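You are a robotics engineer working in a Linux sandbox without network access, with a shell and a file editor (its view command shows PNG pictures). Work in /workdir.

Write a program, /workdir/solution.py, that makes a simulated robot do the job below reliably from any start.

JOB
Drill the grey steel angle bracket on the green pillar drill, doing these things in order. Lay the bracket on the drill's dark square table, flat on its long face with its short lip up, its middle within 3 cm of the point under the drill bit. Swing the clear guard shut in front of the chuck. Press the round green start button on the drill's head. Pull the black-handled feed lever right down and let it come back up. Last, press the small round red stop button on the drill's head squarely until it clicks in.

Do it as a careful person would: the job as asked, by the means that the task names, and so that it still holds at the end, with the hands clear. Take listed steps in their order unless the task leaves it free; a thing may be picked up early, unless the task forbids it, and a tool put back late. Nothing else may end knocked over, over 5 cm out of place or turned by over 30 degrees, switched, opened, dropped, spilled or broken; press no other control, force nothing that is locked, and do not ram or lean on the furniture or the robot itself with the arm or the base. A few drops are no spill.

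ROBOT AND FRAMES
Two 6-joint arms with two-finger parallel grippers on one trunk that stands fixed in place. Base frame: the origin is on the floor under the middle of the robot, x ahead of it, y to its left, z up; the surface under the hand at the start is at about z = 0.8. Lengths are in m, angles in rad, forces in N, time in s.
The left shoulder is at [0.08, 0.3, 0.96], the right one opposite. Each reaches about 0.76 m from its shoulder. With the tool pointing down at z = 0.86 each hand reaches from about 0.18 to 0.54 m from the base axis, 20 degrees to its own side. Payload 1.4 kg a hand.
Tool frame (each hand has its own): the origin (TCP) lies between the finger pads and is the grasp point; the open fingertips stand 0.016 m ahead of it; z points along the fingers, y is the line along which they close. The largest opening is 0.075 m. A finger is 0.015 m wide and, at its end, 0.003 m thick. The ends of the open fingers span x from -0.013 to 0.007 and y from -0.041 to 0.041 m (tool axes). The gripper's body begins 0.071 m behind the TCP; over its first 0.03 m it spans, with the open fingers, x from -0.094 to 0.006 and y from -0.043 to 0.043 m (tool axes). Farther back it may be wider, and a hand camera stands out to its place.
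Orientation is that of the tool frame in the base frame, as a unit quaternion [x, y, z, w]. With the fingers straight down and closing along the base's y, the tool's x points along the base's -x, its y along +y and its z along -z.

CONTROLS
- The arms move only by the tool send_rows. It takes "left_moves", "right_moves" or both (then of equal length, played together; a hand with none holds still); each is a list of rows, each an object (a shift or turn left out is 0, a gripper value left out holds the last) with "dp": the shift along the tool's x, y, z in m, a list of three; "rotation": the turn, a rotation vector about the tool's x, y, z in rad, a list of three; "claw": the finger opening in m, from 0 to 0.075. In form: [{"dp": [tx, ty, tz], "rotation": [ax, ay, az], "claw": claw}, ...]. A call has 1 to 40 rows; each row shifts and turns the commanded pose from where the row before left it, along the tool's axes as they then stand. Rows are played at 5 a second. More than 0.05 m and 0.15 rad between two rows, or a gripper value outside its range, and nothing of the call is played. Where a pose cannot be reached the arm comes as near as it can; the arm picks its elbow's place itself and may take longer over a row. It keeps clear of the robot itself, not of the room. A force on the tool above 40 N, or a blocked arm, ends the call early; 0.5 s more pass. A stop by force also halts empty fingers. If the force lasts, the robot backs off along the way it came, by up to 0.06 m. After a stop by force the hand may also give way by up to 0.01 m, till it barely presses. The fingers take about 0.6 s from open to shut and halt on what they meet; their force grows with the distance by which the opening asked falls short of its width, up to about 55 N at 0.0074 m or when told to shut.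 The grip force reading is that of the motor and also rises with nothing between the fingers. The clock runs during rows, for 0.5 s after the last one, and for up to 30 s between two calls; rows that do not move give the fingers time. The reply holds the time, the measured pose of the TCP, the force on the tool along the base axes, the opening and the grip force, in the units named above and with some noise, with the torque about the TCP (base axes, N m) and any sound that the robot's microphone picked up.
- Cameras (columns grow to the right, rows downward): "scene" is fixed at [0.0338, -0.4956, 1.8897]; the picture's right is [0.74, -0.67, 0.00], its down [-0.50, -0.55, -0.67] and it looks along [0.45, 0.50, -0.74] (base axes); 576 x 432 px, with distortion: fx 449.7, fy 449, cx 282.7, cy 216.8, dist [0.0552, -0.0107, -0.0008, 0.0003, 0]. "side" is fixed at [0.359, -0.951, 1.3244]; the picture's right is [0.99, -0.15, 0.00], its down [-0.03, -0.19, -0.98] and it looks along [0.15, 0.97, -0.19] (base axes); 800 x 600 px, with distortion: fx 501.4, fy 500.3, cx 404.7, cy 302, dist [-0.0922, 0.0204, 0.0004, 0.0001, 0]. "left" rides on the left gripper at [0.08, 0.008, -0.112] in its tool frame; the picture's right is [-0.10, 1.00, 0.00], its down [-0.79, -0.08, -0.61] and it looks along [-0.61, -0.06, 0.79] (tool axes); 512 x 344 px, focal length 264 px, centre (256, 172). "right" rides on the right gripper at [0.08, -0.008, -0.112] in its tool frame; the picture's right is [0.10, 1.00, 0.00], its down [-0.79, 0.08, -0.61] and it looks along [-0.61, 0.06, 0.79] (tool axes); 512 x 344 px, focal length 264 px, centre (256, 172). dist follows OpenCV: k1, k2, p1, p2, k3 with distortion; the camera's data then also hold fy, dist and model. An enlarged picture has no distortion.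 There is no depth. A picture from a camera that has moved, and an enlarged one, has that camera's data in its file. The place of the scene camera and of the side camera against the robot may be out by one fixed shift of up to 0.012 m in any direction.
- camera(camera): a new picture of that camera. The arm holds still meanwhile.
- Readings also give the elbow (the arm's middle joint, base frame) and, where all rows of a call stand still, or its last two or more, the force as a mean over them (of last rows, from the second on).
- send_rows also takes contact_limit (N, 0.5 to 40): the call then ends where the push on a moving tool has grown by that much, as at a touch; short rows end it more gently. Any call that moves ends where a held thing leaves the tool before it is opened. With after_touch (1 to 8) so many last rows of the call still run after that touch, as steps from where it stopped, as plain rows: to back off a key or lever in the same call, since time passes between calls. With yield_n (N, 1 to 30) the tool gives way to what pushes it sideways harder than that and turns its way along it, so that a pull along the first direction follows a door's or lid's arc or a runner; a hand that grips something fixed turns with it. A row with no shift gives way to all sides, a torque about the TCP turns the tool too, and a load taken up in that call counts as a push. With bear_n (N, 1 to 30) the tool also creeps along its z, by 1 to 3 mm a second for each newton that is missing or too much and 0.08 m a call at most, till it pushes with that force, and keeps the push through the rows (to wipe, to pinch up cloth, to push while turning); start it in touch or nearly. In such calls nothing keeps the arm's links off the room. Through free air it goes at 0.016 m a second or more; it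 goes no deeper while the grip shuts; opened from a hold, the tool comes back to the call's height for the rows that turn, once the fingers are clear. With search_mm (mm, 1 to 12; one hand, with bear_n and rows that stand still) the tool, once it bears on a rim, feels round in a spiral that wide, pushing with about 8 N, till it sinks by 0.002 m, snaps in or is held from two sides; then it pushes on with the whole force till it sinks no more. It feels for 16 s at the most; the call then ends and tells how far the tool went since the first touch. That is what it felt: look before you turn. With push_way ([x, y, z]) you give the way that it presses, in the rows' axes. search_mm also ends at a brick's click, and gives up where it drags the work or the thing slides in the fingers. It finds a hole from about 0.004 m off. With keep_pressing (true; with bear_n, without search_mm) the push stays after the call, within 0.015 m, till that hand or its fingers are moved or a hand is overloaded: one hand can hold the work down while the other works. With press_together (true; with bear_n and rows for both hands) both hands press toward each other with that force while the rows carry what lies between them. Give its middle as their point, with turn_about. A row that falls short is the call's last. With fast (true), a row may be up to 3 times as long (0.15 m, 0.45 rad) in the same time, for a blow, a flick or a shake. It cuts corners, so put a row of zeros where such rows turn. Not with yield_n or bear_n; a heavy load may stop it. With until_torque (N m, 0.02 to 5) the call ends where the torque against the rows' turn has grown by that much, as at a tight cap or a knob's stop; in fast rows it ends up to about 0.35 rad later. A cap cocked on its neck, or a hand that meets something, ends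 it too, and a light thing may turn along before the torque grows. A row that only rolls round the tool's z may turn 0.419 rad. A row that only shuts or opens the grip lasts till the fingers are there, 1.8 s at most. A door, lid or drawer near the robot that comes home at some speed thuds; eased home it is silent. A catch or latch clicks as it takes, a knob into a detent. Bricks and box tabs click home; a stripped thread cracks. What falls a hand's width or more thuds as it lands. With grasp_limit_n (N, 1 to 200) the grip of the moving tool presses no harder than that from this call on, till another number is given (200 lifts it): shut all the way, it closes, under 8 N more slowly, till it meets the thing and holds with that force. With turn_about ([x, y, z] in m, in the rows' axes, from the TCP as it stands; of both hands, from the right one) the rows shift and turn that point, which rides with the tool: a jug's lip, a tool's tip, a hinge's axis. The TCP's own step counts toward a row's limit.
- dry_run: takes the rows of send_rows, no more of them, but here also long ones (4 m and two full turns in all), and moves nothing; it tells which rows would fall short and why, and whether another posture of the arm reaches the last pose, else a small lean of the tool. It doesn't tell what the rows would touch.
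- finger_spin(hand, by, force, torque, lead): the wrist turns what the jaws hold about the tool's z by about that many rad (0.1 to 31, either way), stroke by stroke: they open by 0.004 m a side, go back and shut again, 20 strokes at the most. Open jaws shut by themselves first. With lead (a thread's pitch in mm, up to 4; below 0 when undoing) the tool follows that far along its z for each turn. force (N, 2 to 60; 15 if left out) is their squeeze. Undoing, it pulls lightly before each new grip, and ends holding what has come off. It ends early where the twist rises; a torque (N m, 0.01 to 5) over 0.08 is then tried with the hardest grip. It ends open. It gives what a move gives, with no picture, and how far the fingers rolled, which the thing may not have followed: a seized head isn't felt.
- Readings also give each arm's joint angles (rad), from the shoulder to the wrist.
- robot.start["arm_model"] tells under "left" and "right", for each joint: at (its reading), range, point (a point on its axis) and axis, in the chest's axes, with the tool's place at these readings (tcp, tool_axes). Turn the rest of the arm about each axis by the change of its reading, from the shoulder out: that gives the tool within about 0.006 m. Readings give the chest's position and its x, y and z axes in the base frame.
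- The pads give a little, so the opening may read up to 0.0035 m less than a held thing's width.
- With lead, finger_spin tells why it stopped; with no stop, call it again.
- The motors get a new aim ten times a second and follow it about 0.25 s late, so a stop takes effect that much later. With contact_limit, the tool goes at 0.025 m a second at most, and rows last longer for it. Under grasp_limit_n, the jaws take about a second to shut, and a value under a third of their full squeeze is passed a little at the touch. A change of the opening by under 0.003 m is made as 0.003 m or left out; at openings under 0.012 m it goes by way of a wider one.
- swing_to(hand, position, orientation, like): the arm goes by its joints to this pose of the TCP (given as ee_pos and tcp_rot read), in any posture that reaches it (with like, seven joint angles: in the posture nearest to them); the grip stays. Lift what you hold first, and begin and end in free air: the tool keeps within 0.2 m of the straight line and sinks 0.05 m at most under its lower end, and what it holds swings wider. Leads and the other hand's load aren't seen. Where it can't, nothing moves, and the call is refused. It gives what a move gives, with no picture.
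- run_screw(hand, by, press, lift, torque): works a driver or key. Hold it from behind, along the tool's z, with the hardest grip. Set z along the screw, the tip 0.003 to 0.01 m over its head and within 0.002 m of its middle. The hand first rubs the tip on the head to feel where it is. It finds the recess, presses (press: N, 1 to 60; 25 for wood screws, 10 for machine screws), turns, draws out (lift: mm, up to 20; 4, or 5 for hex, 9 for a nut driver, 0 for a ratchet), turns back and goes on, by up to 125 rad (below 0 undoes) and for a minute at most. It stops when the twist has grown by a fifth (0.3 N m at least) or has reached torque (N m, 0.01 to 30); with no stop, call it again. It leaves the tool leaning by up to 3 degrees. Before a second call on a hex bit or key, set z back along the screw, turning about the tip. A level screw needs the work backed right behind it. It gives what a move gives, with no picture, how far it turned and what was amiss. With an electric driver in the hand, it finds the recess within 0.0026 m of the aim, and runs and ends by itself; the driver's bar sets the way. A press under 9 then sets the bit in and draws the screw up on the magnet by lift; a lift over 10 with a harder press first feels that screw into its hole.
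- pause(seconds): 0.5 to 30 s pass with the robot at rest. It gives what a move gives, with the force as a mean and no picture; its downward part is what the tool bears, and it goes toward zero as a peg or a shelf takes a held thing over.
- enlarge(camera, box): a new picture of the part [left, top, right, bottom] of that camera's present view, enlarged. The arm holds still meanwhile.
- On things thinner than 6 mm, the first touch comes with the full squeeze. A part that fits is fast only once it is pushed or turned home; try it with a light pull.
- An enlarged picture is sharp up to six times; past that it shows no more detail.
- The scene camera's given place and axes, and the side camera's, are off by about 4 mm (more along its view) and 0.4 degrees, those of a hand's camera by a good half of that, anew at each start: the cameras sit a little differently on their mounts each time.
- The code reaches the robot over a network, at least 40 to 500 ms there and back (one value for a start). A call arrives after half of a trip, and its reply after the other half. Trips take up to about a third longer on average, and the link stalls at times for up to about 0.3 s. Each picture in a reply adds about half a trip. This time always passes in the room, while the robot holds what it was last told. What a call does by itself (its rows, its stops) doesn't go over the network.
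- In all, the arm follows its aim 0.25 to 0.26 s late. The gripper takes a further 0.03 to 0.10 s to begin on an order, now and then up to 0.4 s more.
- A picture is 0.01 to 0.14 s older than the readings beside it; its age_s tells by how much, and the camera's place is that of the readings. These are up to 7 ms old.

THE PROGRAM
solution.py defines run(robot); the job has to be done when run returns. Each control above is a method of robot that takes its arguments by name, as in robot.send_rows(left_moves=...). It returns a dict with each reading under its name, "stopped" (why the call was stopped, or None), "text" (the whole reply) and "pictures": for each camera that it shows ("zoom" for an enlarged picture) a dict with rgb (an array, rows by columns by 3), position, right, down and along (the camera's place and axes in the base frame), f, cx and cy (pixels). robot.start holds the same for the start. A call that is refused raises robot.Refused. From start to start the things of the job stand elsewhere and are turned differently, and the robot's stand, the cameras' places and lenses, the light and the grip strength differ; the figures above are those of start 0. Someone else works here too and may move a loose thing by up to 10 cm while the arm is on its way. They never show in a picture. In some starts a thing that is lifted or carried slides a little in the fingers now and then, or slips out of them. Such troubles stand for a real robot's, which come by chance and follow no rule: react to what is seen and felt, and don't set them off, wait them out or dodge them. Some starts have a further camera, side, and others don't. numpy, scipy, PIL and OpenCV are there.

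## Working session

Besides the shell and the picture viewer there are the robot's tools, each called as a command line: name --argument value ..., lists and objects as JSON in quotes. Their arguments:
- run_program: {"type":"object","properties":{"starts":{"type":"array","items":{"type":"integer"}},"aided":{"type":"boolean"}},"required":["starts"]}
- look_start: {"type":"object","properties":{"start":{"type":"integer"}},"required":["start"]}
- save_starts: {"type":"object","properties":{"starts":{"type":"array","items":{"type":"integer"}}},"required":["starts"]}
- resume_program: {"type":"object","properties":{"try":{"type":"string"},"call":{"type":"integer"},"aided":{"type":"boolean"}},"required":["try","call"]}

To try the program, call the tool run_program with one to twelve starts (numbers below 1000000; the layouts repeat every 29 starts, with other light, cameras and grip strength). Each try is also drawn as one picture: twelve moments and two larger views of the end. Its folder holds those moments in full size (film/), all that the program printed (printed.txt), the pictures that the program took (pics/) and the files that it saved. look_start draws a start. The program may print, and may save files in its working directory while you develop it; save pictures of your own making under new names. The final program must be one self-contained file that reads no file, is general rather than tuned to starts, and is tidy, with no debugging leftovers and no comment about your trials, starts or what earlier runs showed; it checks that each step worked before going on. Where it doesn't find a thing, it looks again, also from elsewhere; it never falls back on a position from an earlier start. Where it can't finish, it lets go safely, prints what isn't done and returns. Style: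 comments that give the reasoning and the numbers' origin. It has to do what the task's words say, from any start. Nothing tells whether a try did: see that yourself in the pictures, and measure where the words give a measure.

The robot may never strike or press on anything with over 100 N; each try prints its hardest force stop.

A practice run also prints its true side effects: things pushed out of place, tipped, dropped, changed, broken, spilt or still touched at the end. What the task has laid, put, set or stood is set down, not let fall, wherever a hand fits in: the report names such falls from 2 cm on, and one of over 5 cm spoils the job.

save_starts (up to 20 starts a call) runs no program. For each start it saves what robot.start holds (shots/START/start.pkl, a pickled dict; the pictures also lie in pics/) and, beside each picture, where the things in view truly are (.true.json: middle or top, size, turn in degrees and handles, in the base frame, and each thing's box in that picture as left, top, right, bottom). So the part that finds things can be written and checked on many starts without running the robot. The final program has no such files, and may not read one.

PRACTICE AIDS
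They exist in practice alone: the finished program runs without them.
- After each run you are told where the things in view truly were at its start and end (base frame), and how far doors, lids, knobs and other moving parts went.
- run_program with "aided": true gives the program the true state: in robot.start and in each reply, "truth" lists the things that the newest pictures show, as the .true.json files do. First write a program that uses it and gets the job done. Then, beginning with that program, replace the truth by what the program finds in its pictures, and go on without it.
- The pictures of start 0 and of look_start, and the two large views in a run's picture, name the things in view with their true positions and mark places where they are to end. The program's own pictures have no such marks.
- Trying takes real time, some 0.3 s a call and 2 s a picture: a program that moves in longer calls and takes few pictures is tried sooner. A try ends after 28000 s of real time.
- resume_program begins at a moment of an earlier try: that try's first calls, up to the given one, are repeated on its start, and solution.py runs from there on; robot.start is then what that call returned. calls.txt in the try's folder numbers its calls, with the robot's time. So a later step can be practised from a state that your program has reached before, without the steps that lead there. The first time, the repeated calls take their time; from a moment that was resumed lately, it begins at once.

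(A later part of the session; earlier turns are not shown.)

run_program --starts '[2908,2918,2919,2920,2921,2922,2923,2924,2925,2926,2927]'

```text
start 2908: the program ran to its end; ended at 292 s after 176 calls; force stops 0; side effects: none; picture: runs/046_start2908/film.png
truly, at the start (base frame, m): engine bracket middle [0.694, -0.336, 0.815], turned 90.0 degrees; drill table top [0.65, 0.0, 0.92], turned -90.0 degrees; chuck guard middle [0.633, 0.117, 1.076], turned to 90.0 degrees (shut 0.0, open 100.0); pillar drill start button middle [0.576, 0.028, 1.25], slid to -0.0 (shut 0.0, open 0.004); drill feed lever middle [0.591, -0.089, 1.305], turned to -0.0 degrees (shut 0.0, open 100.0); pillar drill stop button middle [0.576, -0.028, 1.25], slid to -0.0 (shut 0.0, open 0.004); hand tools drawer middle [0.603, -0.2, 0.659], slid to 0.0 (shut 0.0, open 0.359); wire wheel start button middle [0.581, -0.61, 0.86], slid to -0.0 (shut 0.0, open 0.004); pressed parts bin middle [0.67, 0.57, 0.84], turned -90.0 degrees; drill chuck middle [0.65, 0.0, 1.069], turned to 0.0 degrees (shut 0.0, open 360.0)
truly, at the end (base frame, m): engine bracket middle [0.643, 0.005, 0.935], turned 91.0 degrees; drill table top [0.65, 0.0, 0.92], turned -90.0 degrees; chuck guard middle [0.614, 0.014, 1.076], turned to 0.0 degrees (shut 0.0, open 100.0); pillar drill start button middle [0.576, 0.028, 1.25], slid to -0.0 (shut 0.0, open 0.004); drill feed lever middle [0.591, -0.089, 1.305], turned to -0.0 degrees (shut 0.0, open 100.0); pillar drill stop button middle [0.576, -0.028, 1.25], slid to -0.0 (shut 0.0, open 0.004); wire wheel start button middle [0.581, -0.61, 0.86], slid to -0.0 (shut 0.0, open 0.004)
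truly, parts that move: chuck guard turns from 0 (shut) to 100 (open) degrees: 90 at the start, 0 to 90 on the way, 0 at the end; pillar drill start button slides from 0 (shut) to 4 (open) mm: -0 at the start, -0 to 4 on the way, -0 at the end; drill feed lever turns from 0 (shut) to 100 (open) degrees: -0 at the start, -0 to 80.1 on the way, -0 at the end; pillar drill stop button slides from 0 (shut) to 4 (open) mm: -0 at the start, -0 to 4 on the way, -0 at the end; hand tools drawer slides from 0 (shut) to 359 (open) mm: 0 at the start, 0 to 0 on the way, 0 at the end; wire wheel start button slides from 0 (shut) to 4 (open) mm: -0 at the start, -0 to -0 on the way, -0 at the end; drill chuck turns from 0 (shut) to 360 (open) degrees: 0 at the start, 0 to 309373 on the way, 309373 at the end; drill quill slides from 0 (shut) to 80 (open) mm: -0 at the start, -0 to 64.1 on the way, -0 at the end
The bracket is drilled and the drill is stopped.

start 2918: the program ran to its end; ended at 341 s after 182 calls; force stops 0; side effects: none; picture: runs/046_start2918/film.png
truly, at the start (base frame, m): engine bracket middle [0.609, -0.273, 0.815], turned 90.0 degrees; drill table top [0.7, 0.0, 0.92], turned -90.0 degrees; chuck guard middle [0.683, 0.117, 1.076], turned to 90.0 degrees (shut 0.0, open 100.0); pillar drill start button middle [0.626, 0.028, 1.25], slid to -0.0 (shut 0.0, open 0.004); drill feed lever middle [0.641, -0.089, 1.305], turned to -0.0 degrees (shut 0.0, open 100.0); pillar drill stop button middle [0.626, -0.028, 1.25], slid to -0.0 (shut 0.0, open 0.004); hand tools drawer middle [0.653, -0.2, 0.659], slid to 0.0 (shut 0.0, open 0.359); pressed parts bin middle [0.72, 0.57, 0.84], turned -90.0 degrees
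truly, at the end (base frame, m): engine bracket middle [0.694, -0.001, 0.935], turned 89.0 degrees; drill table top [0.7, 0.0, 0.92], turned -90.0 degrees; chuck guard middle [0.664, 0.014, 1.076], turned to 0.0 degrees (shut 0.0, open 100.0); pillar drill start button middle [0.626, 0.028, 1.25], slid to -0.0 (shut 0.0, open 0.004); drill feed lever middle [0.641, -0.089, 1.305], turned to -0.0 degrees (shut 0.0, open 100.0); pillar drill stop button middle [0.626, -0.028, 1.25], slid to -0.0 (shut 0.0, open 0.004)
truly, parts that move: chuck guard turns from 0 (shut) to 100 (open) degrees: 90 at the start, 0 to 90 on the way, 0 at the end; pillar drill start button slides from 0 (shut) to 4 (open) mm: -0 at the start, -0 to 4 on the way, -0 at the end; drill feed lever turns from 0 (shut) to 100 (open) degrees: -0 at the start, -0 to 80.1 on the way, -0 at the end; pillar drill stop button slides from 0 (shut) to 4 (open) mm: -0 at the start, -0 to 4 on the way, -0 at the end; hand tools drawer slides from 0 (shut) to 359 (open) mm: 0 at the start, 0 to 0 on the way, 0 at the end; drill chuck turns from 0 (shut) to 360 (open) degrees: 0 at the start, 0 to 369925 on the way, 369925 at the end; drill quill slides from 0 (shut) to 80 (open) mm: -0 at the start, -0 to 64 on the way, -0 at the end
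The bracket is drilled and the drill is stopped.

start 2919: the program ran to its end; ended at 311 s after 179 calls; force stops 0; side effects: none; picture: runs/046_start2919/film.png
truly, at the start (base frame, m): engine bracket middle [0.64, -0.236, 0.815], turned 90.0 degrees; drill table top [0.7, 0.0, 0.92], turned -90.0 degrees; chuck guard middle [0.683, 0.117, 1.076], turned to 90.0 degrees (shut 0.0, open 100.0); pillar drill start button middle [0.626, 0.028, 1.25], slid to -0.0 (shut 0.0, open 0.004); drill feed lever middle [0.641, -0.089, 1.305], turned to -0.0 degrees (shut 0.0, open 100.0); pillar drill stop button middle [0.626, -0.028, 1.25], slid to -0.0 (shut 0.0, open 0.004); hand tools drawer middle [0.653, -0.2, 0.659], slid to 0.0 (shut 0.0, open 0.359); pressed parts bin middle [0.72, 0.57, 0.84], turned -90.0 degrees
truly, at the end (base frame, m): engine bracket middle [0.692, 0.0, 0.935], turned 90.0 degrees; drill table top [0.7, 0.0, 0.92], turned -90.0 degrees; chuck guard middle [0.664, 0.014, 1.076], turned to -0.0 degrees (shut 0.0, open 100.0); pillar drill start button middle [0.626, 0.028, 1.25], slid to -0.0 (shut 0.0, open 0.004); drill feed lever middle [0.641, -0.089, 1.305], turned to -0.0 degrees (shut 0.0, open 100.0); pillar drill stop button middle [0.626, -0.028, 1.25], slid to -0.0 (shut 0.0, open 0.004); wire wheel start button middle [0.631, -0.61, 0.86], slid to -0.0 (shut 0.0, open 0.004)
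truly, parts that move: chuck guard turns from 0 (shut) to 100 (open) degrees: 90 at the start, -0 to 90 on the way, -0 at the end; pillar drill start button slides from 0 (shut) to 4 (open) mm: -0 at the start, -0 to 4 on the way, -0 at the end; drill feed lever turns from 0 (shut) to 100 (open) degrees: -0 at the start, -0 to 80.1 on the way, -0 at the end; pillar drill stop button slides from 0 (shut) to 4 (open) mm: -0 at the start, -0 to 4 on the way, -0 at the end; hand tools drawer slides from 0 (shut) to 359 (open) mm: 0 at the start, 0 to 0 on the way, 0 at the end; drill chuck turns from 0 (shut) to 360 (open) degrees: 0 at the start, 0 to 314183 on the way, 314183 at the end; drill quill slides from 0 (shut) to 80 (open) mm: -0 at the start, -0 to 64.1 on the way, -0 at the end; wire wheel start button slides from 0 (shut) to 4 (open) mm: -0 at the start, -0 to -0 on the way, -0 at the end
The bracket is drilled and the drill is stopped.

start 2920: the program ran to its end; ended at 311 s after 169 calls; force stops 0; side effects: none; picture: runs/046_start2920/film.png
truly, at the start (base frame, m): engine bracket middle [0.659, -0.322, 0.815], turned 90.0 degrees; drill table top [0.65, -0.05, 0.92], turned -90.0 degrees; chuck guard middle [0.633, 0.067, 1.076], turned to 90.0 degrees (shut 0.0, open 100.0); pillar drill start button middle [0.576, -0.022, 1.25], slid to -0.0 (shut 0.0, open 0.004); drill feed lever middle [0.591, -0.139, 1.305], turned to -0.0 degrees (shut 0.0, open 100.0); pillar drill stop button middle [0.576, -0.078, 1.25], slid to -0.0 (shut 0.0, open 0.004); hand tools drawer middle [0.603, -0.25, 0.659], slid to 0.0 (shut 0.0, open 0.359); pressed parts bin middle [0.67, 0.52, 0.84], turned -90.0 degrees; drill chuck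 middle [0.65, -0.05, 1.069], turned to 0.0 degrees (shut 0.0, open 360.0); drill quill middle [0.65, -0.05, 1.143], slid to -0.0 (shut 0.0, open 0.08)
truly, at the end (base frame, m): engine bracket middle [0.644, -0.046, 0.935], turned 91.0 degrees; drill table top [0.65, -0.05, 0.92], turned -90.0 degrees; chuck guard middle [0.614, -0.036, 1.076], turned to -0.0 degrees (shut 0.0, open 100.0); pillar drill start button middle [0.576, -0.022, 1.25], slid to -0.0 (shut 0.0, open 0.004); drill feed lever middle [0.591, -0.139, 1.305], turned to -0.0 degrees (shut 0.0, open 100.0); pillar drill stop button middle [0.576, -0.078, 1.25], slid to -0.0 (shut 0.0, open 0.004); wire wheel start button middle [0.581, -0.66, 0.86], slid to -0.0 (shut 0.0, open 0.004)
truly, parts that move: chuck guard turns from 0 (shut) to 100 (open) degrees: 90 at the start, -0 to 90 on the way, -0 at the end; pillar drill start button slides from 0 (shut) to 4 (open) mm: -0 at the start, -0 to 4 on the way, -0 at the end; drill feed lever turns from 0 (shut) to 100 (open) degrees: -0 at the start, -0 to 80.1 on the way, -0 at the end; pillar drill stop button slides from 0 (shut) to 4 (open) mm: -0 at the start, -0 to 4 on the way, -0 at the end; hand tools drawer slides from 0 (shut) to 359 (open) mm: 0 at the start, 0 to 0 on the way, 0 at the end; drill chuck turns from 0 (shut) to 360 (open) degrees: 0 at the start, 0 to 342086 on the way, 342086 at the end; drill quill slides from 0 (shut) to 80 (open) mm: -0 at the start, -0 to 64.1 on the way, -0 at the end; wire wheel start button slides from 0 (shut) to 4 (open) mm: -0 at the start, -0 to -0 on the way, -0 at the end
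The bracket is drilled and the drill is stopped.

start 2921: the program ran to its end; ended at 242 s after 149 calls; force stops 0; side effects: none; picture: runs/046_start2921/film.png
truly, at the start (base frame, m): engine bracket middle [0.481, -0.184, 0.815], turned 90.0 degrees; drill table top [0.7, 0.0, 0.92], turned -90.0 degrees; chuck guard middle [0.683, 0.117, 1.076], turned to 90.0 degrees (shut 0.0, open 100.0); pillar drill start button middle [0.626, 0.028, 1.25], slid to -0.0 (shut 0.0, open 0.004); drill feed lever middle [0.641, -0.089, 1.305], turned to -0.0 degrees (shut 0.0, open 100.0); pillar drill stop button middle [0.626, -0.028, 1.25], slid to -0.0 (shut 0.0, open 0.004); hand tools drawer middle [0.653, -0.2, 0.659], slid to 0.0 (shut 0.0, open 0.359); pressed parts bin middle [0.72, 0.57, 0.84], turned -90.0 degrees
truly, at the end (base frame, m): engine bracket middle [0.694, 0.003, 0.935], turned 90.0 degrees; drill table top [0.7, 0.0, 0.92], turned -90.0 degrees; chuck guard middle [0.664, 0.014, 1.076], turned to 0.0 degrees (shut 0.0, open 100.0); pillar drill start button middle [0.626, 0.028, 1.25], slid to -0.0 (shut 0.0, open 0.004); drill feed lever middle [0.641, -0.089, 1.305], turned to -0.0 degrees (shut 0.0, open 100.0); pillar drill stop button middle [0.626, -0.028, 1.25], slid to -0.0 (shut 0.0, open 0.004); wire wheel start button middle [0.631, -0.61, 0.86], slid to -0.0 (shut 0.0, open 0.004); wire wheel stop button middle [0.631, -0.665, 0.86], slid to -0.0 (shut 0.0, open 0.004)
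truly, parts that move: chuck guard turns from 0 (shut) to 100 (open) degrees: 90 at the start, 0 to 90 on the way, 0 at the end; pillar drill start button slides from 0 (shut) to 4 (open) mm: -0 at the start, -0 to 4 on the way, -0 at the end; drill feed lever turns from 0 (shut) to 100 (open) degrees: -0 at the start, -0 to 80.1 on the way, -0 at the end; pillar drill stop button slides from 0 (shut) to 4 (open) mm: -0 at the start, -0 to 4 on the way, -0 at the end; hand tools drawer slides from 0 (shut) to 359 (open) mm: 0 at the start, 0 to 0 on the way, 0 at the end; drill chuck turns from 0 (shut) to 360 (open) degrees: 0 at the start, 0 to 319514 on the way, 319514 at the end; drill quill slides from 0 (shut) to 80 (open) mm: -0 at the start, -0 to 64 on the way, -0 at the end; wire wheel start button slides from 0 (shut) to 4 (open) mm: -0 at the start, -0 to -0 on the way, -0 at the end
The bracket is drilled and the drill is stopped.

start 2922: the program ran to its end; ended at 587 s after 344 calls; force stops 0; side effects: none; picture: runs/046_start2922/film.png
truly, at the start (base frame, m): engine bracket middle [0.748, -0.179, 0.815], turned 90.0 degrees; drill table top [0.65, 0.05, 0.92], turned -90.0 degrees; chuck guard middle [0.633, 0.167, 1.076], turned to 90.0 degrees (shut 0.0, open 100.0); pillar drill start button middle [0.576, 0.078, 1.25], slid to -0.0 (shut 0.0, open 0.004); drill feed lever middle [0.591, -0.039, 1.305], turned to -0.0 degrees (shut 0.0, open 100.0); pillar drill stop button middle [0.576, 0.022, 1.25], slid to -0.0 (shut 0.0, open 0.004); wire wheel start button middle [0.581, -0.56, 0.86], slid to -0.0 (shut 0.0, open 0.004); hand tools drawer middle [0.603, -0.15, 0.659], slid to 0.0 (shut 0.0, open 0.359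); wire wheel stop button middle [0.581, -0.615, 0.86], slid to -0.0 (shut 0.0, open 0.004); drill chuck middle [0.65, 0.05, 1.069], turned to 0.0 degrees (shut 0.0, open 360.0); pressed parts bin middle [0.67, 0.62, 0.84], turned -90.0 degrees; drill quill middle [0.65, 0.05, 1.143], slid to -0.0 (shut 0.0, open 0.08)
truly, at the end (base frame, m): engine bracket middle [0.644, 0.049, 0.935], turned 90.0 degrees; drill table top [0.65, 0.05, 0.92], turned -90.0 degrees; chuck guard middle [0.614, 0.064, 1.076], turned to 0.0 degrees (shut 0.0, open 100.0); pillar drill start button middle [0.576, 0.078, 1.25], slid to -0.0 (shut 0.0, open 0.004); drill feed lever middle [0.591, -0.039, 1.305], turned to -0.0 degrees (shut 0.0, open 100.0); pillar drill stop button middle [0.576, 0.022, 1.25], slid to -0.0 (shut 0.0, open 0.004); wire wheel start button middle [0.581, -0.56, 0.86], slid to -0.0 (shut 0.0, open 0.004); wire wheel stop button middle [0.581, -0.615, 0.86], slid to -0.0 (shut 0.0, open 0.004)
truly, parts that move: chuck guard turns from 0 (shut) to 100 (open) degrees: 90 at the start, 0 to 90 on the way, 0 at the end; pillar drill start button slides from 0 (shut) to 4 (open) mm: -0 at the start, -0 to 4 on the way, -0 at the end; drill feed lever turns from 0 (shut) to 100 (open) degrees: -0 at the start, -0 to 80.1 on the way, -0 at the end; pillar drill stop button slides from 0 (shut) to 4 (open) mm: -0 at the start, -0 to 4 on the way, -0 at the end; wire wheel start button slides from 0 (shut) to 4 (open) mm: -0 at the start, -0 to -0 on the way, -0 at the end; hand tools drawer slides from 0 (shut) to 359 (open) mm: 0 at the start, 0 to 0 on the way, 0 at the end; wire wheel stop button slides from 0 (shut) to 4 (open) mm: -0 at the start, -0 to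 -0 on the way, -0 at the end; drill chuck turns from 0 (shut) to 360 (open) degrees: 0 at the start, 0 to 371184 on the way, 371184 at the end
The bracket is drilled and the drill is stopped.

start 2923: the program ran to its end; ended at 142 s after 79 calls; force stops 0; side effects: none; picture: runs/046_start2923/film.png
truly, at the start (base frame, m): engine bracket middle [0.591, -0.226, 0.815], turned 90.0 degrees; drill table top [0.7, 0.0, 0.92], turned -90.0 degrees; chuck guard middle [0.683, 0.117, 1.076], turned to 90.0 degrees (shut 0.0, open 100.0); pillar drill start button middle [0.626, 0.028, 1.25], slid to -0.0 (shut 0.0, open 0.004); drill feed lever middle [0.641, -0.089, 1.305], turned to -0.0 degrees (shut 0.0, open 100.0); pillar drill stop button middle [0.626, -0.028, 1.25], slid to -0.0 (shut 0.0, open 0.004); hand tools drawer middle [0.653, -0.2, 0.659], slid to 0.0 (shut 0.0, open 0.359); pressed parts bin middle [0.72, 0.57, 0.84], turned -90.0 degrees
truly, at the end (base frame, m): engine bracket middle [0.704, -0.006, 0.935], turned 90.0 degrees; drill table top [0.7, 0.0, 0.92], turned -90.0 degrees; chuck guard middle [0.683, 0.117, 1.076], turned to 90.0 degrees (shut 0.0, open 100.0); pillar drill start button middle [0.626, 0.028, 1.25], slid to -0.0 (shut 0.0, open 0.004); drill feed lever middle [0.641, -0.089, 1.305], turned to -0.0 degrees (shut 0.0, open 100.0); pillar drill stop button middle [0.626, -0.028, 1.25], slid to -0.0 (shut 0.0, open 0.004); wire wheel start button middle [0.631, -0.61, 0.86], slid to -0.0 (shut 0.0, open 0.004)
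truly, parts that move: chuck guard turns from 0 (shut) to 100 (open) degrees: 90 at the start, 90 to 90 on the way, 90 at the end; pillar drill start button slides from 0 (shut) to 4 (open) mm: -0 at the start, -0 to -0 on the way, -0 at the end; drill feed lever turns from 0 (shut) to 100 (open) degrees: -0 at the start, -0 to -0 on the way, -0 at the end; pillar drill stop button slides from 0 (shut) to 4 (open) mm: -0 at the start, -0 to -0 on the way, -0 at the end; hand tools drawer slides from 0 (shut) to 359 (open) mm: 0 at the start, 0 to 0 on the way, 0 at the end; drill chuck turns from 0 (shut) to 360 (open) degrees: 0 at the start, 0 to 0 on the way, 0 at the end; drill quill slides from 0 (shut) to 80 (open) mm: -0 at the start, -0 to -0 on the way, -0 at the end; wire wheel start button slides from 0 (shut) to 4 (open) mm: -0 at the start, -0 to -0 on the way, -0 at the end
Trying again: something is in the way of the left hand
Giving up: something is in the way of the left hand
Not done: lay the bracket under the bit; shut the guard; make sure that the bracket is still under the bit; start the drill; pull the feed lever; stop the drill; take the hands away

start 2924: the program ran to its end; ended at 285 s after 174 calls; force stops 0; side effects: none; picture: runs/046_start2924/film.png
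truly, at the start (base frame, m): engine bracket middle [0.509, -0.165, 0.815], turned 90.0 degrees; drill table top [0.65, 0.0, 0.92], turned -90.0 degrees; chuck guard middle [0.633, 0.117, 1.076], turned to 90.0 degrees (shut 0.0, open 100.0); pillar drill start button middle [0.576, 0.028, 1.25], slid to -0.0 (shut 0.0, open 0.004); drill feed lever middle [0.591, -0.089, 1.305], turned to -0.0 degrees (shut 0.0, open 100.0); pillar drill stop button middle [0.576, -0.028, 1.25], slid to -0.0 (shut 0.0, open 0.004); hand tools drawer middle [0.603, -0.2, 0.659], slid to 0.0 (shut 0.0, open 0.359); pressed parts bin middle [0.67, 0.57, 0.84], turned -90.0 degrees; drill chuck middle [0.65, 0.0, 1.069], turned to 0.0 degrees (shut 0.0, open 360.0)
truly, at the end (base frame, m): engine bracket middle [0.646, -0.001, 0.935], turned 90.0 degrees; drill table top [0.65, 0.0, 0.92], turned -90.0 degrees; chuck guard middle [0.614, 0.014, 1.076], turned to 0.0 degrees (shut 0.0, open 100.0); pillar drill start button middle [0.576, 0.028, 1.25], slid to -0.0 (shut 0.0, open 0.004); drill feed lever middle [0.591, -0.089, 1.305], turned to -0.0 degrees (shut 0.0, open 100.0); pillar drill stop button middle [0.576, -0.028, 1.25], slid to -0.0 (shut 0.0, open 0.004); wire wheel start button middle [0.581, -0.61, 0.86], slid to -0.0 (shut 0.0, open 0.004); wire wheel stop button middle [0.581, -0.665, 0.86], slid to -0.0 (shut 0.0, open 0.004)
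truly, parts that move: chuck guard turns from 0 (shut) to 100 (open) degrees: 90 at the start, 0 to 90 on the way, 0 at the end; pillar drill start button slides from 0 (shut) to 4 (open) mm: -0 at the start, -0 to 4 on the way, -0 at the end; drill feed lever turns from 0 (shut) to 100 (open) degrees: -0 at the start, -0 to 80.1 on the way, -0 at the end; pillar drill stop button slides from 0 (shut) to 4 (open) mm: -0 at the start, -0 to 2.5 on the way, -0 at the end; hand tools drawer slides from 0 (shut) to 359 (open) mm: 0 at the start, 0 to 0 on the way, 0 at the end; drill chuck turns from 0 (shut) to 360 (open) degrees: 0 at the start, 0 to 322002 on the way, 322002 at the end; drill quill slides from 0 (shut) to 80 (open) mm: -0 at the start, -0 to 64.1 on the way, -0 at the end; wire wheel start button slides from 0 (shut) to 4 (open) mm: -0 at the start, -0 to -0 on the way, -0 at the end
The bracket is drilled and the drill is stopped.

start 2925: the program ran to its end; ended at 297 s after 182 calls; force stops 0; side effects: none; picture: runs/046_start2925/film.png
truly, at the start (base frame, m): engine bracket middle [0.61, -0.201, 0.815], turned 90.0 degrees; drill table top [0.7, 0.05, 0.92], turned -90.0 degrees; chuck guard middle [0.683, 0.167, 1.076], turned to 90.0 degrees (shut 0.0, open 100.0); pillar drill start button middle [0.626, 0.078, 1.25], slid to -0.0 (shut 0.0, open 0.004); drill feed lever middle [0.641, -0.039, 1.305], turned to -0.0 degrees (shut 0.0, open 100.0); pillar drill stop button middle [0.626, 0.022, 1.25], slid to -0.0 (shut 0.0, open 0.004); hand tools drawer middle [0.653, -0.15, 0.659], slid to 0.0 (shut 0.0, open 0.359); drill chuck middle [0.7, 0.05, 1.069], turned to 0.0 degrees (shut 0.0, open 360.0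)
truly, at the end (base frame, m): engine bracket middle [0.691, 0.052, 0.935], turned 90.0 degrees; drill table top [0.7, 0.05, 0.92], turned -90.0 degrees; chuck guard middle [0.664, 0.064, 1.076], turned to -0.0 degrees (shut 0.0, open 100.0); pillar drill start button middle [0.626, 0.078, 1.25], slid to -0.0 (shut 0.0, open 0.004); drill feed lever middle [0.641, -0.039, 1.305], turned to -0.0 degrees (shut 0.0, open 100.0); pillar drill stop button middle [0.626, 0.022, 1.25], slid to -0.0 (shut 0.0, open 0.004); wire wheel start button middle [0.631, -0.56, 0.86], slid to -0.0 (shut 0.0, open 0.004); wire wheel stop button middle [0.631, -0.615, 0.86], slid to -0.0 (shut 0.0, open 0.004)
truly, parts that move: chuck guard turns from 0 (shut) to 100 (open) degrees: 90 at the start, -0 to 90 on the way, -0 at the end; pillar drill start button slides from 0 (shut) to 4 (open) mm: -0 at the start, -0 to 4 on the way, -0 at the end; drill feed lever turns from 0 (shut) to 100 (open) degrees: -0 at the start, -0 to 80.1 on the way, -0 at the end; pillar drill stop button slides from 0 (shut) to 4 (open) mm: -0 at the start, -0 to 4 on the way, -0 at the end; hand tools drawer slides from 0 (shut) to 359 (open) mm: 0 at the start, 0 to 0 on the way, 0 at the end; drill chuck turns from 0 (shut) to 360 (open) degrees: 0 at the start, 0 to 302724 on the way, 302724 at the end; drill quill slides from 0 (shut) to 80 (open) mm: -0 at the start, -0 to 64.1 on the way, -0 at the end; wire wheel start button slides from 0 (shut) to 4 (open) mm: -0 at the start, -0 to -0 on the way, -0 at the end
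The bracket is drilled and the drill is stopped.

start 2926: the program ran to its end; ended at 309 s after 177 calls; force stops 0; side effects: none; picture: runs/046_start2926/film.png
truly, at the start (base frame, m): engine bracket middle [0.561, -0.136, 0.815], turned 90.0 degrees; drill table top [0.65, 0.05, 0.92], turned -90.0 degrees; chuck guard middle [0.633, 0.167, 1.076], turned to 90.0 degrees (shut 0.0, open 100.0); pillar drill start button middle [0.576, 0.078, 1.25], slid to -0.0 (shut 0.0, open 0.004); drill feed lever middle [0.591, -0.039, 1.305], turned to -0.0 degrees (shut 0.0, open 100.0); pillar drill stop button middle [0.576, 0.022, 1.25], slid to -0.0 (shut 0.0, open 0.004); wire wheel start button middle [0.581, -0.56, 0.86], slid to -0.0 (shut 0.0, open 0.004); hand tools drawer middle [0.603, -0.15, 0.659], slid to 0.0 (shut 0.0, open 0.359); drill chuck middle [0.65, 0.05, 1.069], turned to 0.0 degrees (shut 0.0, open 360.0); pressed parts bin middle [0.67, 0.62, 0.84], turned -90.0 degrees; drill quill middle [0.65, 0.05, 1.143], slid to -0.0 (shut 0.0, open 0.08)
truly, at the end (base frame, m): engine bracket middle [0.644, 0.051, 0.935], turned 90.0 degrees; drill table top [0.65, 0.05, 0.92], turned -90.0 degrees; chuck guard middle [0.614, 0.064, 1.076], turned to 0.0 degrees (shut 0.0, open 100.0); pillar drill start button middle [0.576, 0.078, 1.25], slid to -0.0 (shut 0.0, open 0.004); drill feed lever middle [0.591, -0.039, 1.305], turned to -0.0 degrees (shut 0.0, open 100.0); pillar drill stop button middle [0.576, 0.022, 1.25], slid to -0.0 (shut 0.0, open 0.004); wire wheel start button middle [0.581, -0.56, 0.86], slid to -0.0 (shut 0.0, open 0.004); wire wheel stop button middle [0.581, -0.615, 0.86], slid to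 -0.0 (shut 0.0, open 0.004)
truly, parts that move: chuck guard turns from 0 (shut) to 100 (open) degrees: 90 at the start, 0 to 90 on the way, 0 at the end; pillar drill start button slides from 0 (shut) to 4 (open) mm: -0 at the start, -0 to 4 on the way, -0 at the end; drill feed lever turns from 0 (shut) to 100 (open) degrees: -0 at the start, -0 to 80.1 on the way, -0 at the end; pillar drill stop button slides from 0 (shut) to 4 (open) mm: -0 at the start, -0 to 4 on the way, -0 at the end; wire wheel start button slides from 0 (shut) to 4 (open) mm: -0 at the start, -0 to -0 on the way, -0 at the end; hand tools drawer slides from 0 (shut) to 359 (open) mm: 0 at the start, 0 to 0 on the way, 0 at the end; drill chuck turns from 0 (shut) to 360 (open) degrees: 0 at the start, 0 to 344824 on the way, 344824 at the end; drill quill slides from 0 (shut) to 80 (open) mm: -0 at the start, -0 to 64.1 on the way, -0 at the end
The bracket is drilled and the drill is stopped.

start 2927: the program ran to its end; ended at 276 s after 173 calls; force stops 0; side effects: none; picture: runs/046_start2927/film.png
truly, at the start (base frame, m): engine bracket middle [0.588, -0.267, 0.815], turned 90.0 degrees; drill table top [0.65, 0.0, 0.92], turned -90.0 degrees; chuck guard middle [0.633, 0.117, 1.076], turned to 90.0 degrees (shut 0.0, open 100.0); pillar drill start button middle [0.576, 0.028, 1.25], slid to -0.0 (shut 0.0, open 0.004); drill feed lever middle [0.591, -0.089, 1.305], turned to -0.0 degrees (shut 0.0, open 100.0); pillar drill stop button middle [0.576, -0.028, 1.25], slid to -0.0 (shut 0.0, open 0.004); hand tools drawer middle [0.603, -0.2, 0.659], slid to 0.0 (shut 0.0, open 0.359); wire wheel start button middle [0.581, -0.61, 0.86], slid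 to -0.0 (shut 0.0, open 0.004); pressed parts bin middle [0.67, 0.57, 0.84], turned -90.0 degrees; wire wheel stop button middle [0.581, -0.665, 0.86], slid to -0.0 (shut 0.0, open 0.004); drill chuck middle [0.65, 0.0, 1.069], turned to 0.0 degrees (shut 0.0, open 360.0)
truly, at the end (base frame, m): engine bracket middle [0.643, 0.004, 0.935], turned 90.0 degrees; drill table top [0.65, 0.0, 0.92], turned -90.0 degrees; chuck guard middle [0.614, 0.014, 1.076], turned to 0.0 degrees (shut 0.0, open 100.0); pillar drill start button middle [0.576, 0.028, 1.25], slid to -0.0 (shut 0.0, open 0.004); drill feed lever middle [0.591, -0.089, 1.305], turned to -0.0 degrees (shut 0.0, open 100.0); pillar drill stop button middle [0.576, -0.028, 1.25], slid to -0.0 (shut 0.0, open 0.004); wire wheel start button middle [0.581, -0.61, 0.86], slid to -0.0 (shut 0.0, open 0.004); wire wheel stop button middle [0.581, -0.665, 0.86], slid to -0.0 (shut 0.0, open 0.004)
truly, parts that move: chuck guard turns from 0 (shut) to 100 (open) degrees: 90 at the start, 0 to 90 on the way, 0 at the end; pillar drill start button slides from 0 (shut) to 4 (open) mm: -0 at the start, -0 to 4 on the way, -0 at the end; drill feed lever turns from 0 (shut) to 100 (open) degrees: -0 at the start, -0 to 80.1 on the way, -0 at the end; pillar drill stop button slides from 0 (shut) to 4 (open) mm: -0 at the start, -0 to 4 on the way, -0 at the end; hand tools drawer slides from 0 (shut) to 359 (open) mm: 0 at the start, 0 to 0 on the way, 0 at the end; wire wheel start button slides from 0 (shut) to 4 (open) mm: -0 at the start, -0 to -0 on the way, -0 at the end; wire wheel stop button slides from 0 (shut) to 4 (open) mm: -0 at the start, -0 to -0 on the way, -0 at the end; drill chuck turns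 from 0 (shut) to 360 (open) degrees: 0 at the start, 0 to 312237 on the way, 312237 at the end
The bracket is drilled and the drill is stopped.
```

View /workdir/runs/046_start2923/film.png

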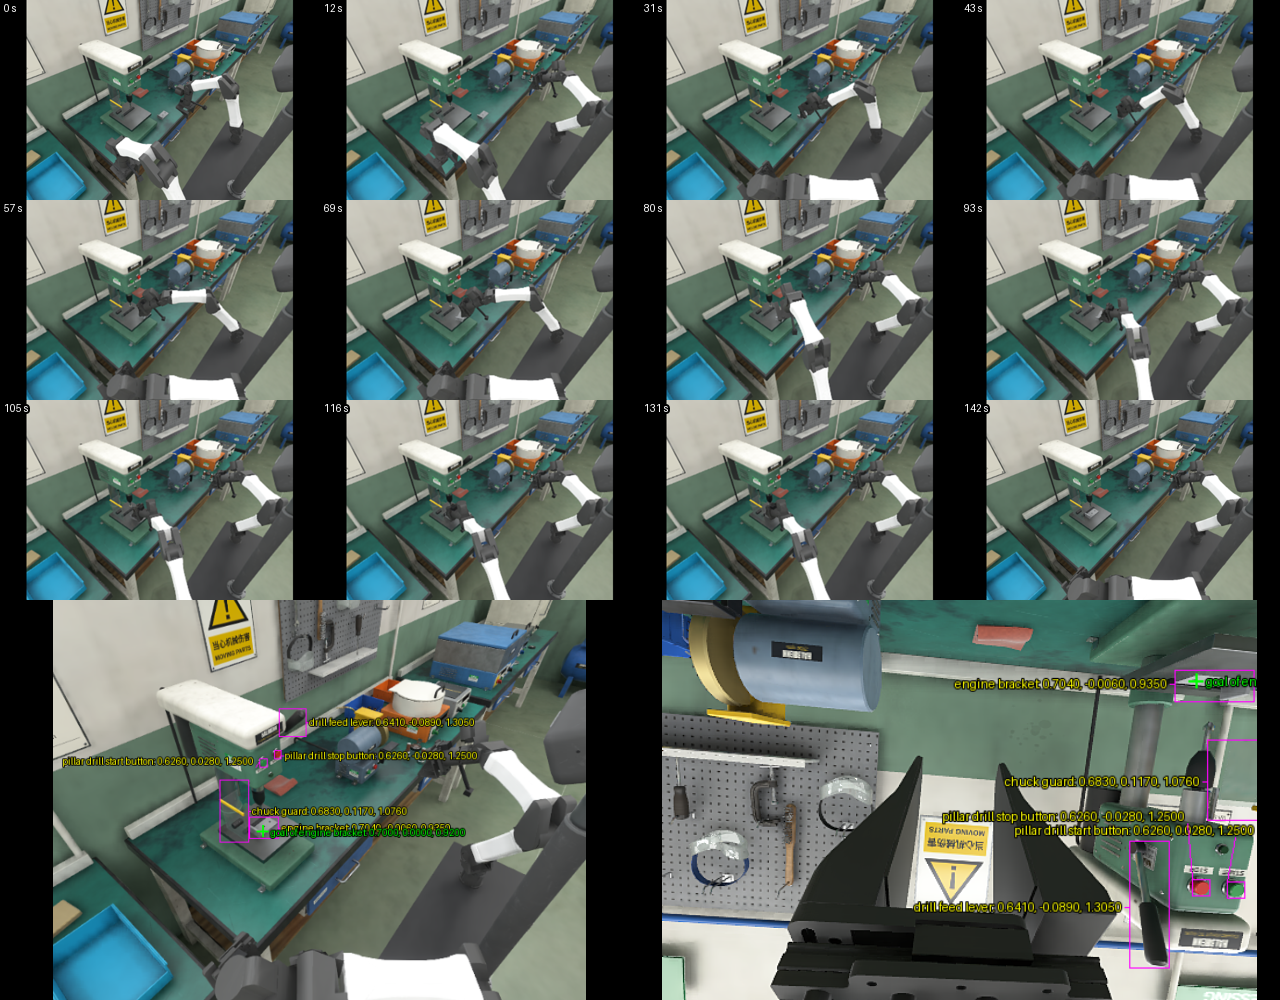

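```bash
cd /workdir; ls runs/046_start2923 runs/046_start2923/pics; cut -c1-220 runs/046_start2923/calls.txt | tail -32; cat parts/f_*.py
```

```text
runs/046_start2923:
calls.txt
film
film.png
pics
printed.txt
solution.py

runs/046_start2923/pics:
000_left.json
000_left.png
000_right.json
000_right.png
000_scene.json
000_scene.png
000_side.json
000_side.png
009_zoom.json
009_zoom.png
012_right.json
012_right.png
014_right.json
014_right.png
017_right.json
017_right.png
033_right.json
033_right.png
052_left.json
052_left.png
054_left.json
054_left.png
057_left.json
057_left.png
48 92.9 s send_rows
49 94.2 s send_rows
50 95.5 s send_rows
51 96.9 s send_rows
52 99.0 s send_rows
53 100.3 s send_rows
54 101.8 s send_rows
55 103.3 s send_rows
56 104.8 s send_rows
57 106.3 s send_rows
58 107.8 s send_rows
59 109.3 s send_rows
60 110.4 s send_rows
61 111.4 s send_rows
62 112.5 s send_rows
63 113.8 s send_rows
64 115.1 s send_rows
65 116.4 s send_rows
66 117.5 s send_rows
67 118.6 s send_rows
68 119.7 s send_rows
69 120.8 s send_rows
70 121.9 s send_rows
71 123.0 s send_rows
72 124.0 s send_rows
73 125.1 s send_rows
74 126.2 s send_rows
75 128.1 s send_rows
76 131.0 s send_rows
77 132.3 s send_rows
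78 134.4 s send_rows
79 141.8 s send_rows

# ---------------------------------------------------------------- moving the arms

def box_round(points, by):
    return np.min(points, 0) - by, np.max(points, 0) + by


def box_distances(points, boxes):
    """From each box (rows) to each point (columns); below 0 inside."""
    outside = np.maximum(boxes[:, None, 0] - points, points - boxes[:, None, 1])
    return length(np.maximum(outside, 0)) + np.minimum(outside.max(2), 0)


CLAMPS = [((x - .013, -.143, BENCH_Z), (x + .013, .143, -.095)) for x in (-.107, .212)]
FIXTURES = [box[:2] for box in (TABLE, FENCE, FOOT, HEAD, COVER)] + CLAMPS + [
    ((BENCH_FRONT - .01, -2, -1), (.5, 2, BENCH_Z)),                    # bench
    ((.135, -.035, BENCH_Z), (.205, .035, .25)),                        # column
    ((-.020, -.020, .123), (.020, .020, .25)),                          # chuck
    ((-.010, -.010, .075), (.010, .010, .125)),                         # bit
    ((-.100, -2, BENCH_Z), (.5, -.53, .15)),                            # the neighbouring workplaces
    ((-.130, .40, BENCH_Z), (.5, 2, 0))]
BUTTON_BOXES = [box_round([*BUTTONS, LAMP], np.array([0, .011, .011]))]
LEVER_BOXES = [box_round([on_lever(r)], .014) for r in np.arange(.03, .2, .02)]


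def guard_boxes(opened):
    pane = [(.07, along) for along in np.arange(0, .11, .02)] + [(.02, 0), (.045, 0)]
    knob = [on_guard(out, .091, .18, opened) for out in (.07, .095)]
    posts = [[on_guard(*spot, z, opened) for z in (.10, .21)] for spot in pane]
    return [box_round(post, .008) for post in posts] + [box_round(knob, .009)]


def gripper_balls(opening):
    """The gripper as balls (tool x, y, z, radius), from the robot's description and its own pictures."""
    balls = [(.087, 0, -.122, .021), (.045, 0, -.125, .01), (-.044, 0, -.115, .042), (-.044, 0, -.16, .04)]
    balls += [(x, y, z, .008) for x in (-.088, -.044, 0) for y in (-.037, 0, .037) for z in (-.066, -.092)]
    for side, z in itertools.product((-1, 1), np.arange(.015, -.07, -.016)):
        thick = np.interp(z, (-.055, -.014, .016), (.024, .008, .002))
        far = np.interp(z, (-.06, .012), (-.06, -.008))
        section = (.005, thick), (far / 2, .7 * thick), (far, 0)
        balls += [(x, side * (opening / 2 + out), z, .002) for x, out in section]
    return np.array(balls)


# The rest of the arm as balls, each on the frame of a joint: forearm, wrist, wrist motor.
ARM_BALLS = [(2, (-.06, 0, z), .045) for z in (.04, .11, .18)] + [(3, (0, 0, 0), .045), (3, (-.085, 0, .074), .034)]


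class Arm:
    """Moves one hand to true poses in the drill's frame, though its joints are soft and stick."""

    def __init__(self, job, hand):
        self.job, self.hand = job, hand
        self.command = read_pose(job.robot.start, hand)     # rows are steps from this pose
        self.command_sure = False
        self.width = job.robot.start[hand + "_gripper_width"]
        self.posture = job.robot.start[hand + "_joint angles"]
        self.trim = np.zeros(6)                             # what friction and sag take off the joints
        self.heard = ""
        self.resting = False

    @property
    def belief(self):
        return self.job.belief

    @property
    def pose(self):
        return self.belief.tool(self.hand)

    @property
    def loaded(self):
        return self.belief.holder == self.hand

    def heading(self, point):
        """The yaw in which the arm reaches out to a point."""
        way = point - apply(self.belief.base(self.hand), SHOULDER[self.hand])
        return np.degrees(np.arctan2(way[1], way[0]))

    # -- what can be reached

    def clearance(self, joints, balls, boxes):
        poses = self.belief.links(self.hand, joints)
        centres = np.vstack([apply(poses[-1], balls[:, :3])] + [apply(poses[k], at) for k, at, _ in ARM_BALLS])
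        return (box_distances(centres, boxes) - np.r_[balls[:, 3], [r for *_, r in ARM_BALLS]]).min()

    def ease(self, poses, balls, boxes, wanted=.008):
        """0 or less where a pose is out of reach or hits a box; 1 with 0.2 rad and the wanted clearance to spare."""
        least = 1
        for pose in poses:
            joints = self.belief.joints_for(self.hand, pose)
            least = min(least, room(joints) / .2)
            if least > 0:
                least = min(least, self.clearance(joints, balls, boxes) / wanted)
            if least <= 0:
                break
        return least

    def route(self, goal):
        """Joint waypoints to a pose: straight if that is clear, else drawn back, up or aside at both ends."""
        balls, boxes = gripper_balls(self.width), self.job.obstacles()
        if self.loaded:
            corners = apply(inverse(self.pose) @ self.belief.bracket(), BRACKET_CORNERS)
            balls = np.vstack([balls, np.column_stack([corners, np.full(len(corners), .004)])])
        ends = [self.belief.joints[self.hand], self.belief.joints_for(self.hand, goal)]
        near = [self.clearance(end, balls, boxes) - .003 for end in ends]

        def clear(a, b, widening):
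            # Under way the hand trails by 2 cm or so; only near the ends may it come as close as they do.
            for joints in np.linspace(a, b, 3 + int(length(b - a) / .06)):
                need = min(.025, *(gap + widening * length(joints - end) for gap, end in zip(near, ends)))
                if self.clearance(joints, balls, boxes) < need:
                    return False
            return True

        def ways_out(end, widening, asides):
            pose = self.belief.links(self.hand, end)[-1]
            vias = [within_reach(self.belief.joints_for(self.hand, shifted(pose, by)))
                    for by in itertools.product((0, -.04, -.09, -.15), asides, (0, .04, .09, .15, .22))]
            return [end] + [via for via in vias[1:] if clear(end, via, widening)]

        for widening, asides in itertools.product((.04, 0), ((0,), (0, .06, -.06))):
            if clear(*ends, widening):
                return ends[1:]
            pairs = itertools.product(*(ways_out(end, widening, asides) for end in ends))
            for a, b in sorted(pairs, key=lambda vias: length(np.diff([ends[0], *vias, ends[1]], axis=0)).sum()):
                if clear(a, b, widening):
                    return [a, b, ends[1]]
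        raise Trouble("no free way for the %s hand" % self.hand)

    # -- sending

    def take_in(self, reply):
        self.belief.note(self.hand, read_pose(reply, self.hand))
        self.width = reply[self.hand + "_gripper_width"]
        self.posture = reply[self.hand + "_joint angles"]
        self.heard += str(reply.get("heard", ""))
        if reply["stopped"]:
            # A stop leaves the command about where the hand stands.
            self.command, self.command_sure = read_pose(reply, self.hand), False
            self.trim = np.zeros(6)
            raise Trouble("the %s hand was stopped: %s" % (self.hand, reply["stopped"]))
        if "out of reach" in reply["text"]:
            # The robot then keeps the place, and takes the turn that it has got to for its command.
            self.command, self.command_sure = frame(self.command[:3, 3], read_pose(reply, self.hand)[:3, :3]), False

    def play(self, rows, **options):
        for first in range(0, len(rows), 40):
            self.take_in(self.job.robot.send_rows(**{self.hand + "_moves": rows[first:first + 40]}, **options))

    def rows_to(self, joints, step, force=(0, 0, 0), share=1):
        """Rows of step metres that lead the command to a posture, offset so as to exert a force.

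        A held bracket's weight is borne by the given share.
        """
        wrench = np.r_[force, 0., 0, 0]
        if self.loaded:
            lever = apply(self.belief.bracket(), BRACKET_BALANCE) - self.pose[:3, 3]
            wrench += share * BRACKET_WEIGHT * np.r_[Z, np.cross(lever, Z)]
        wrench = (wrench.reshape(2, 3) @ self.belief.drill()[:3, :3].T).ravel()
        goal = within_reach(joints + self.trim + wrench @ jacobian(self.hand, joints) / STIFFNESS)
        here = joints_for(self.hand, self.command)
        rates = [jacobian(self.hand, q) @ (goal - here) for q in (here, goal)]
        count = 1 + int(max(max(length(rate[:3]), .3 * length(rate[3:])) for rate in rates) / step)
        rows = []
        for between in np.linspace(here, goal, count + 1)[1:]:
            pose = forward(self.hand, between)
            twist = twist_of(inverse(self.command) @ pose)
            rows.append({"dp": twist[3:].tolist(), "rotation": twist[:3].tolist()})
            self.command, self.resting = pose, False
        return rows

    def grip(self, opening, limit=200):
        # Under a limit the fingers shut slowly.
        self.play([{"claw": opening}] + [{}] * (1 if limit == 200 else 8), grasp_limit_n=limit)

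    def move(self, pose, step=.008, **load):
        self.play(self.rows_to(self.belief.joints_for(self.hand, pose), step, **load) + [{}])

    def tug(self, pose, force, squeeze):
        """Pull what is gripped toward a pose.

        A call that ends with the hand some 9 cm behind its command counts as blocked, and that is only
        about 10 N on these soft joints. So whatever is over 5 N is let off again within the call.
        """
        joints = self.belief.joints_for(self.hand, pose)
        rows = self.rows_to(joints, .03, force)
        if length(force) > 5:
            rows += [{}] * 2 + self.rows_to(joints, .03, 5 * force / length(force)) + [{}]
        self.play(rows, grasp_limit_n=squeeze)

    def travel(self, goal):
        """A long move through free air."""
        self.trim = np.zeros(6)
        step = .02 if self.loaded else .028
        self.play([row for joints in self.route(goal) for row in self.rows_to(joints, step)] + [{}])
        self.confirm_command()

    def correct(self, pose):
        """Add what the joints fell short to the trim; over 0.08 rad it would be a contact, not friction."""
        short = within_reach(self.belief.joints_for(self.hand, pose)) - self.belief.joints[self.hand]
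        self.trim = np.clip(self.trim + .85 * short, -.08, .08)

    def miss(self, pose):
        return length((self.pose - pose)[:3, 3])

    def creep(self, goal, within=.002):
        """Go straight to a pose in legs of 15 mm, correcting after each, and settle there."""
        start = self.pose
        gap = twist_of(inverse(start) @ goal)
        legs = 1 + int(max(length(gap[3:]), .15 * length(gap[:3])) / .015)
        for leg in range(1, legs + 4):
            pose = blend(start, goal, min(leg / legs, 1))
            self.move(pose)
            if leg >= legs and self.miss(goal) < within:
                return
            self.correct(pose)
        if self.miss(goal) > within + .008:
            raise Trouble("something is in the way of the %s hand" % self.hand)

    def rest(self):
        """Park high and to the side, clear of the drill and of the other arm's work."""
        if not self.resting:
            place = SHOULDER[self.hand] * (1, 1.4, 1) + (.27, 0, .14)
            self.travel(inverse(self.belief.drill()) @ frame(place, aim(0, 60)))
            self.resting = True

    def confirm_command(self):
        """Rows only tell steps. After a stop, a swing to the pose already held makes the command known again."""
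        if not self.command_sure:
            quaternion = Rotation.from_matrix(self.command[:3, :3]).as_quat()
            self.take_in(self.job.robot.swing_to(hand=self.hand, position=self.command[:3, 3].tolist(),
                                                 orientation=quaternion.tolist(), like=list(self.posture)))
            self.command_sure = True
```

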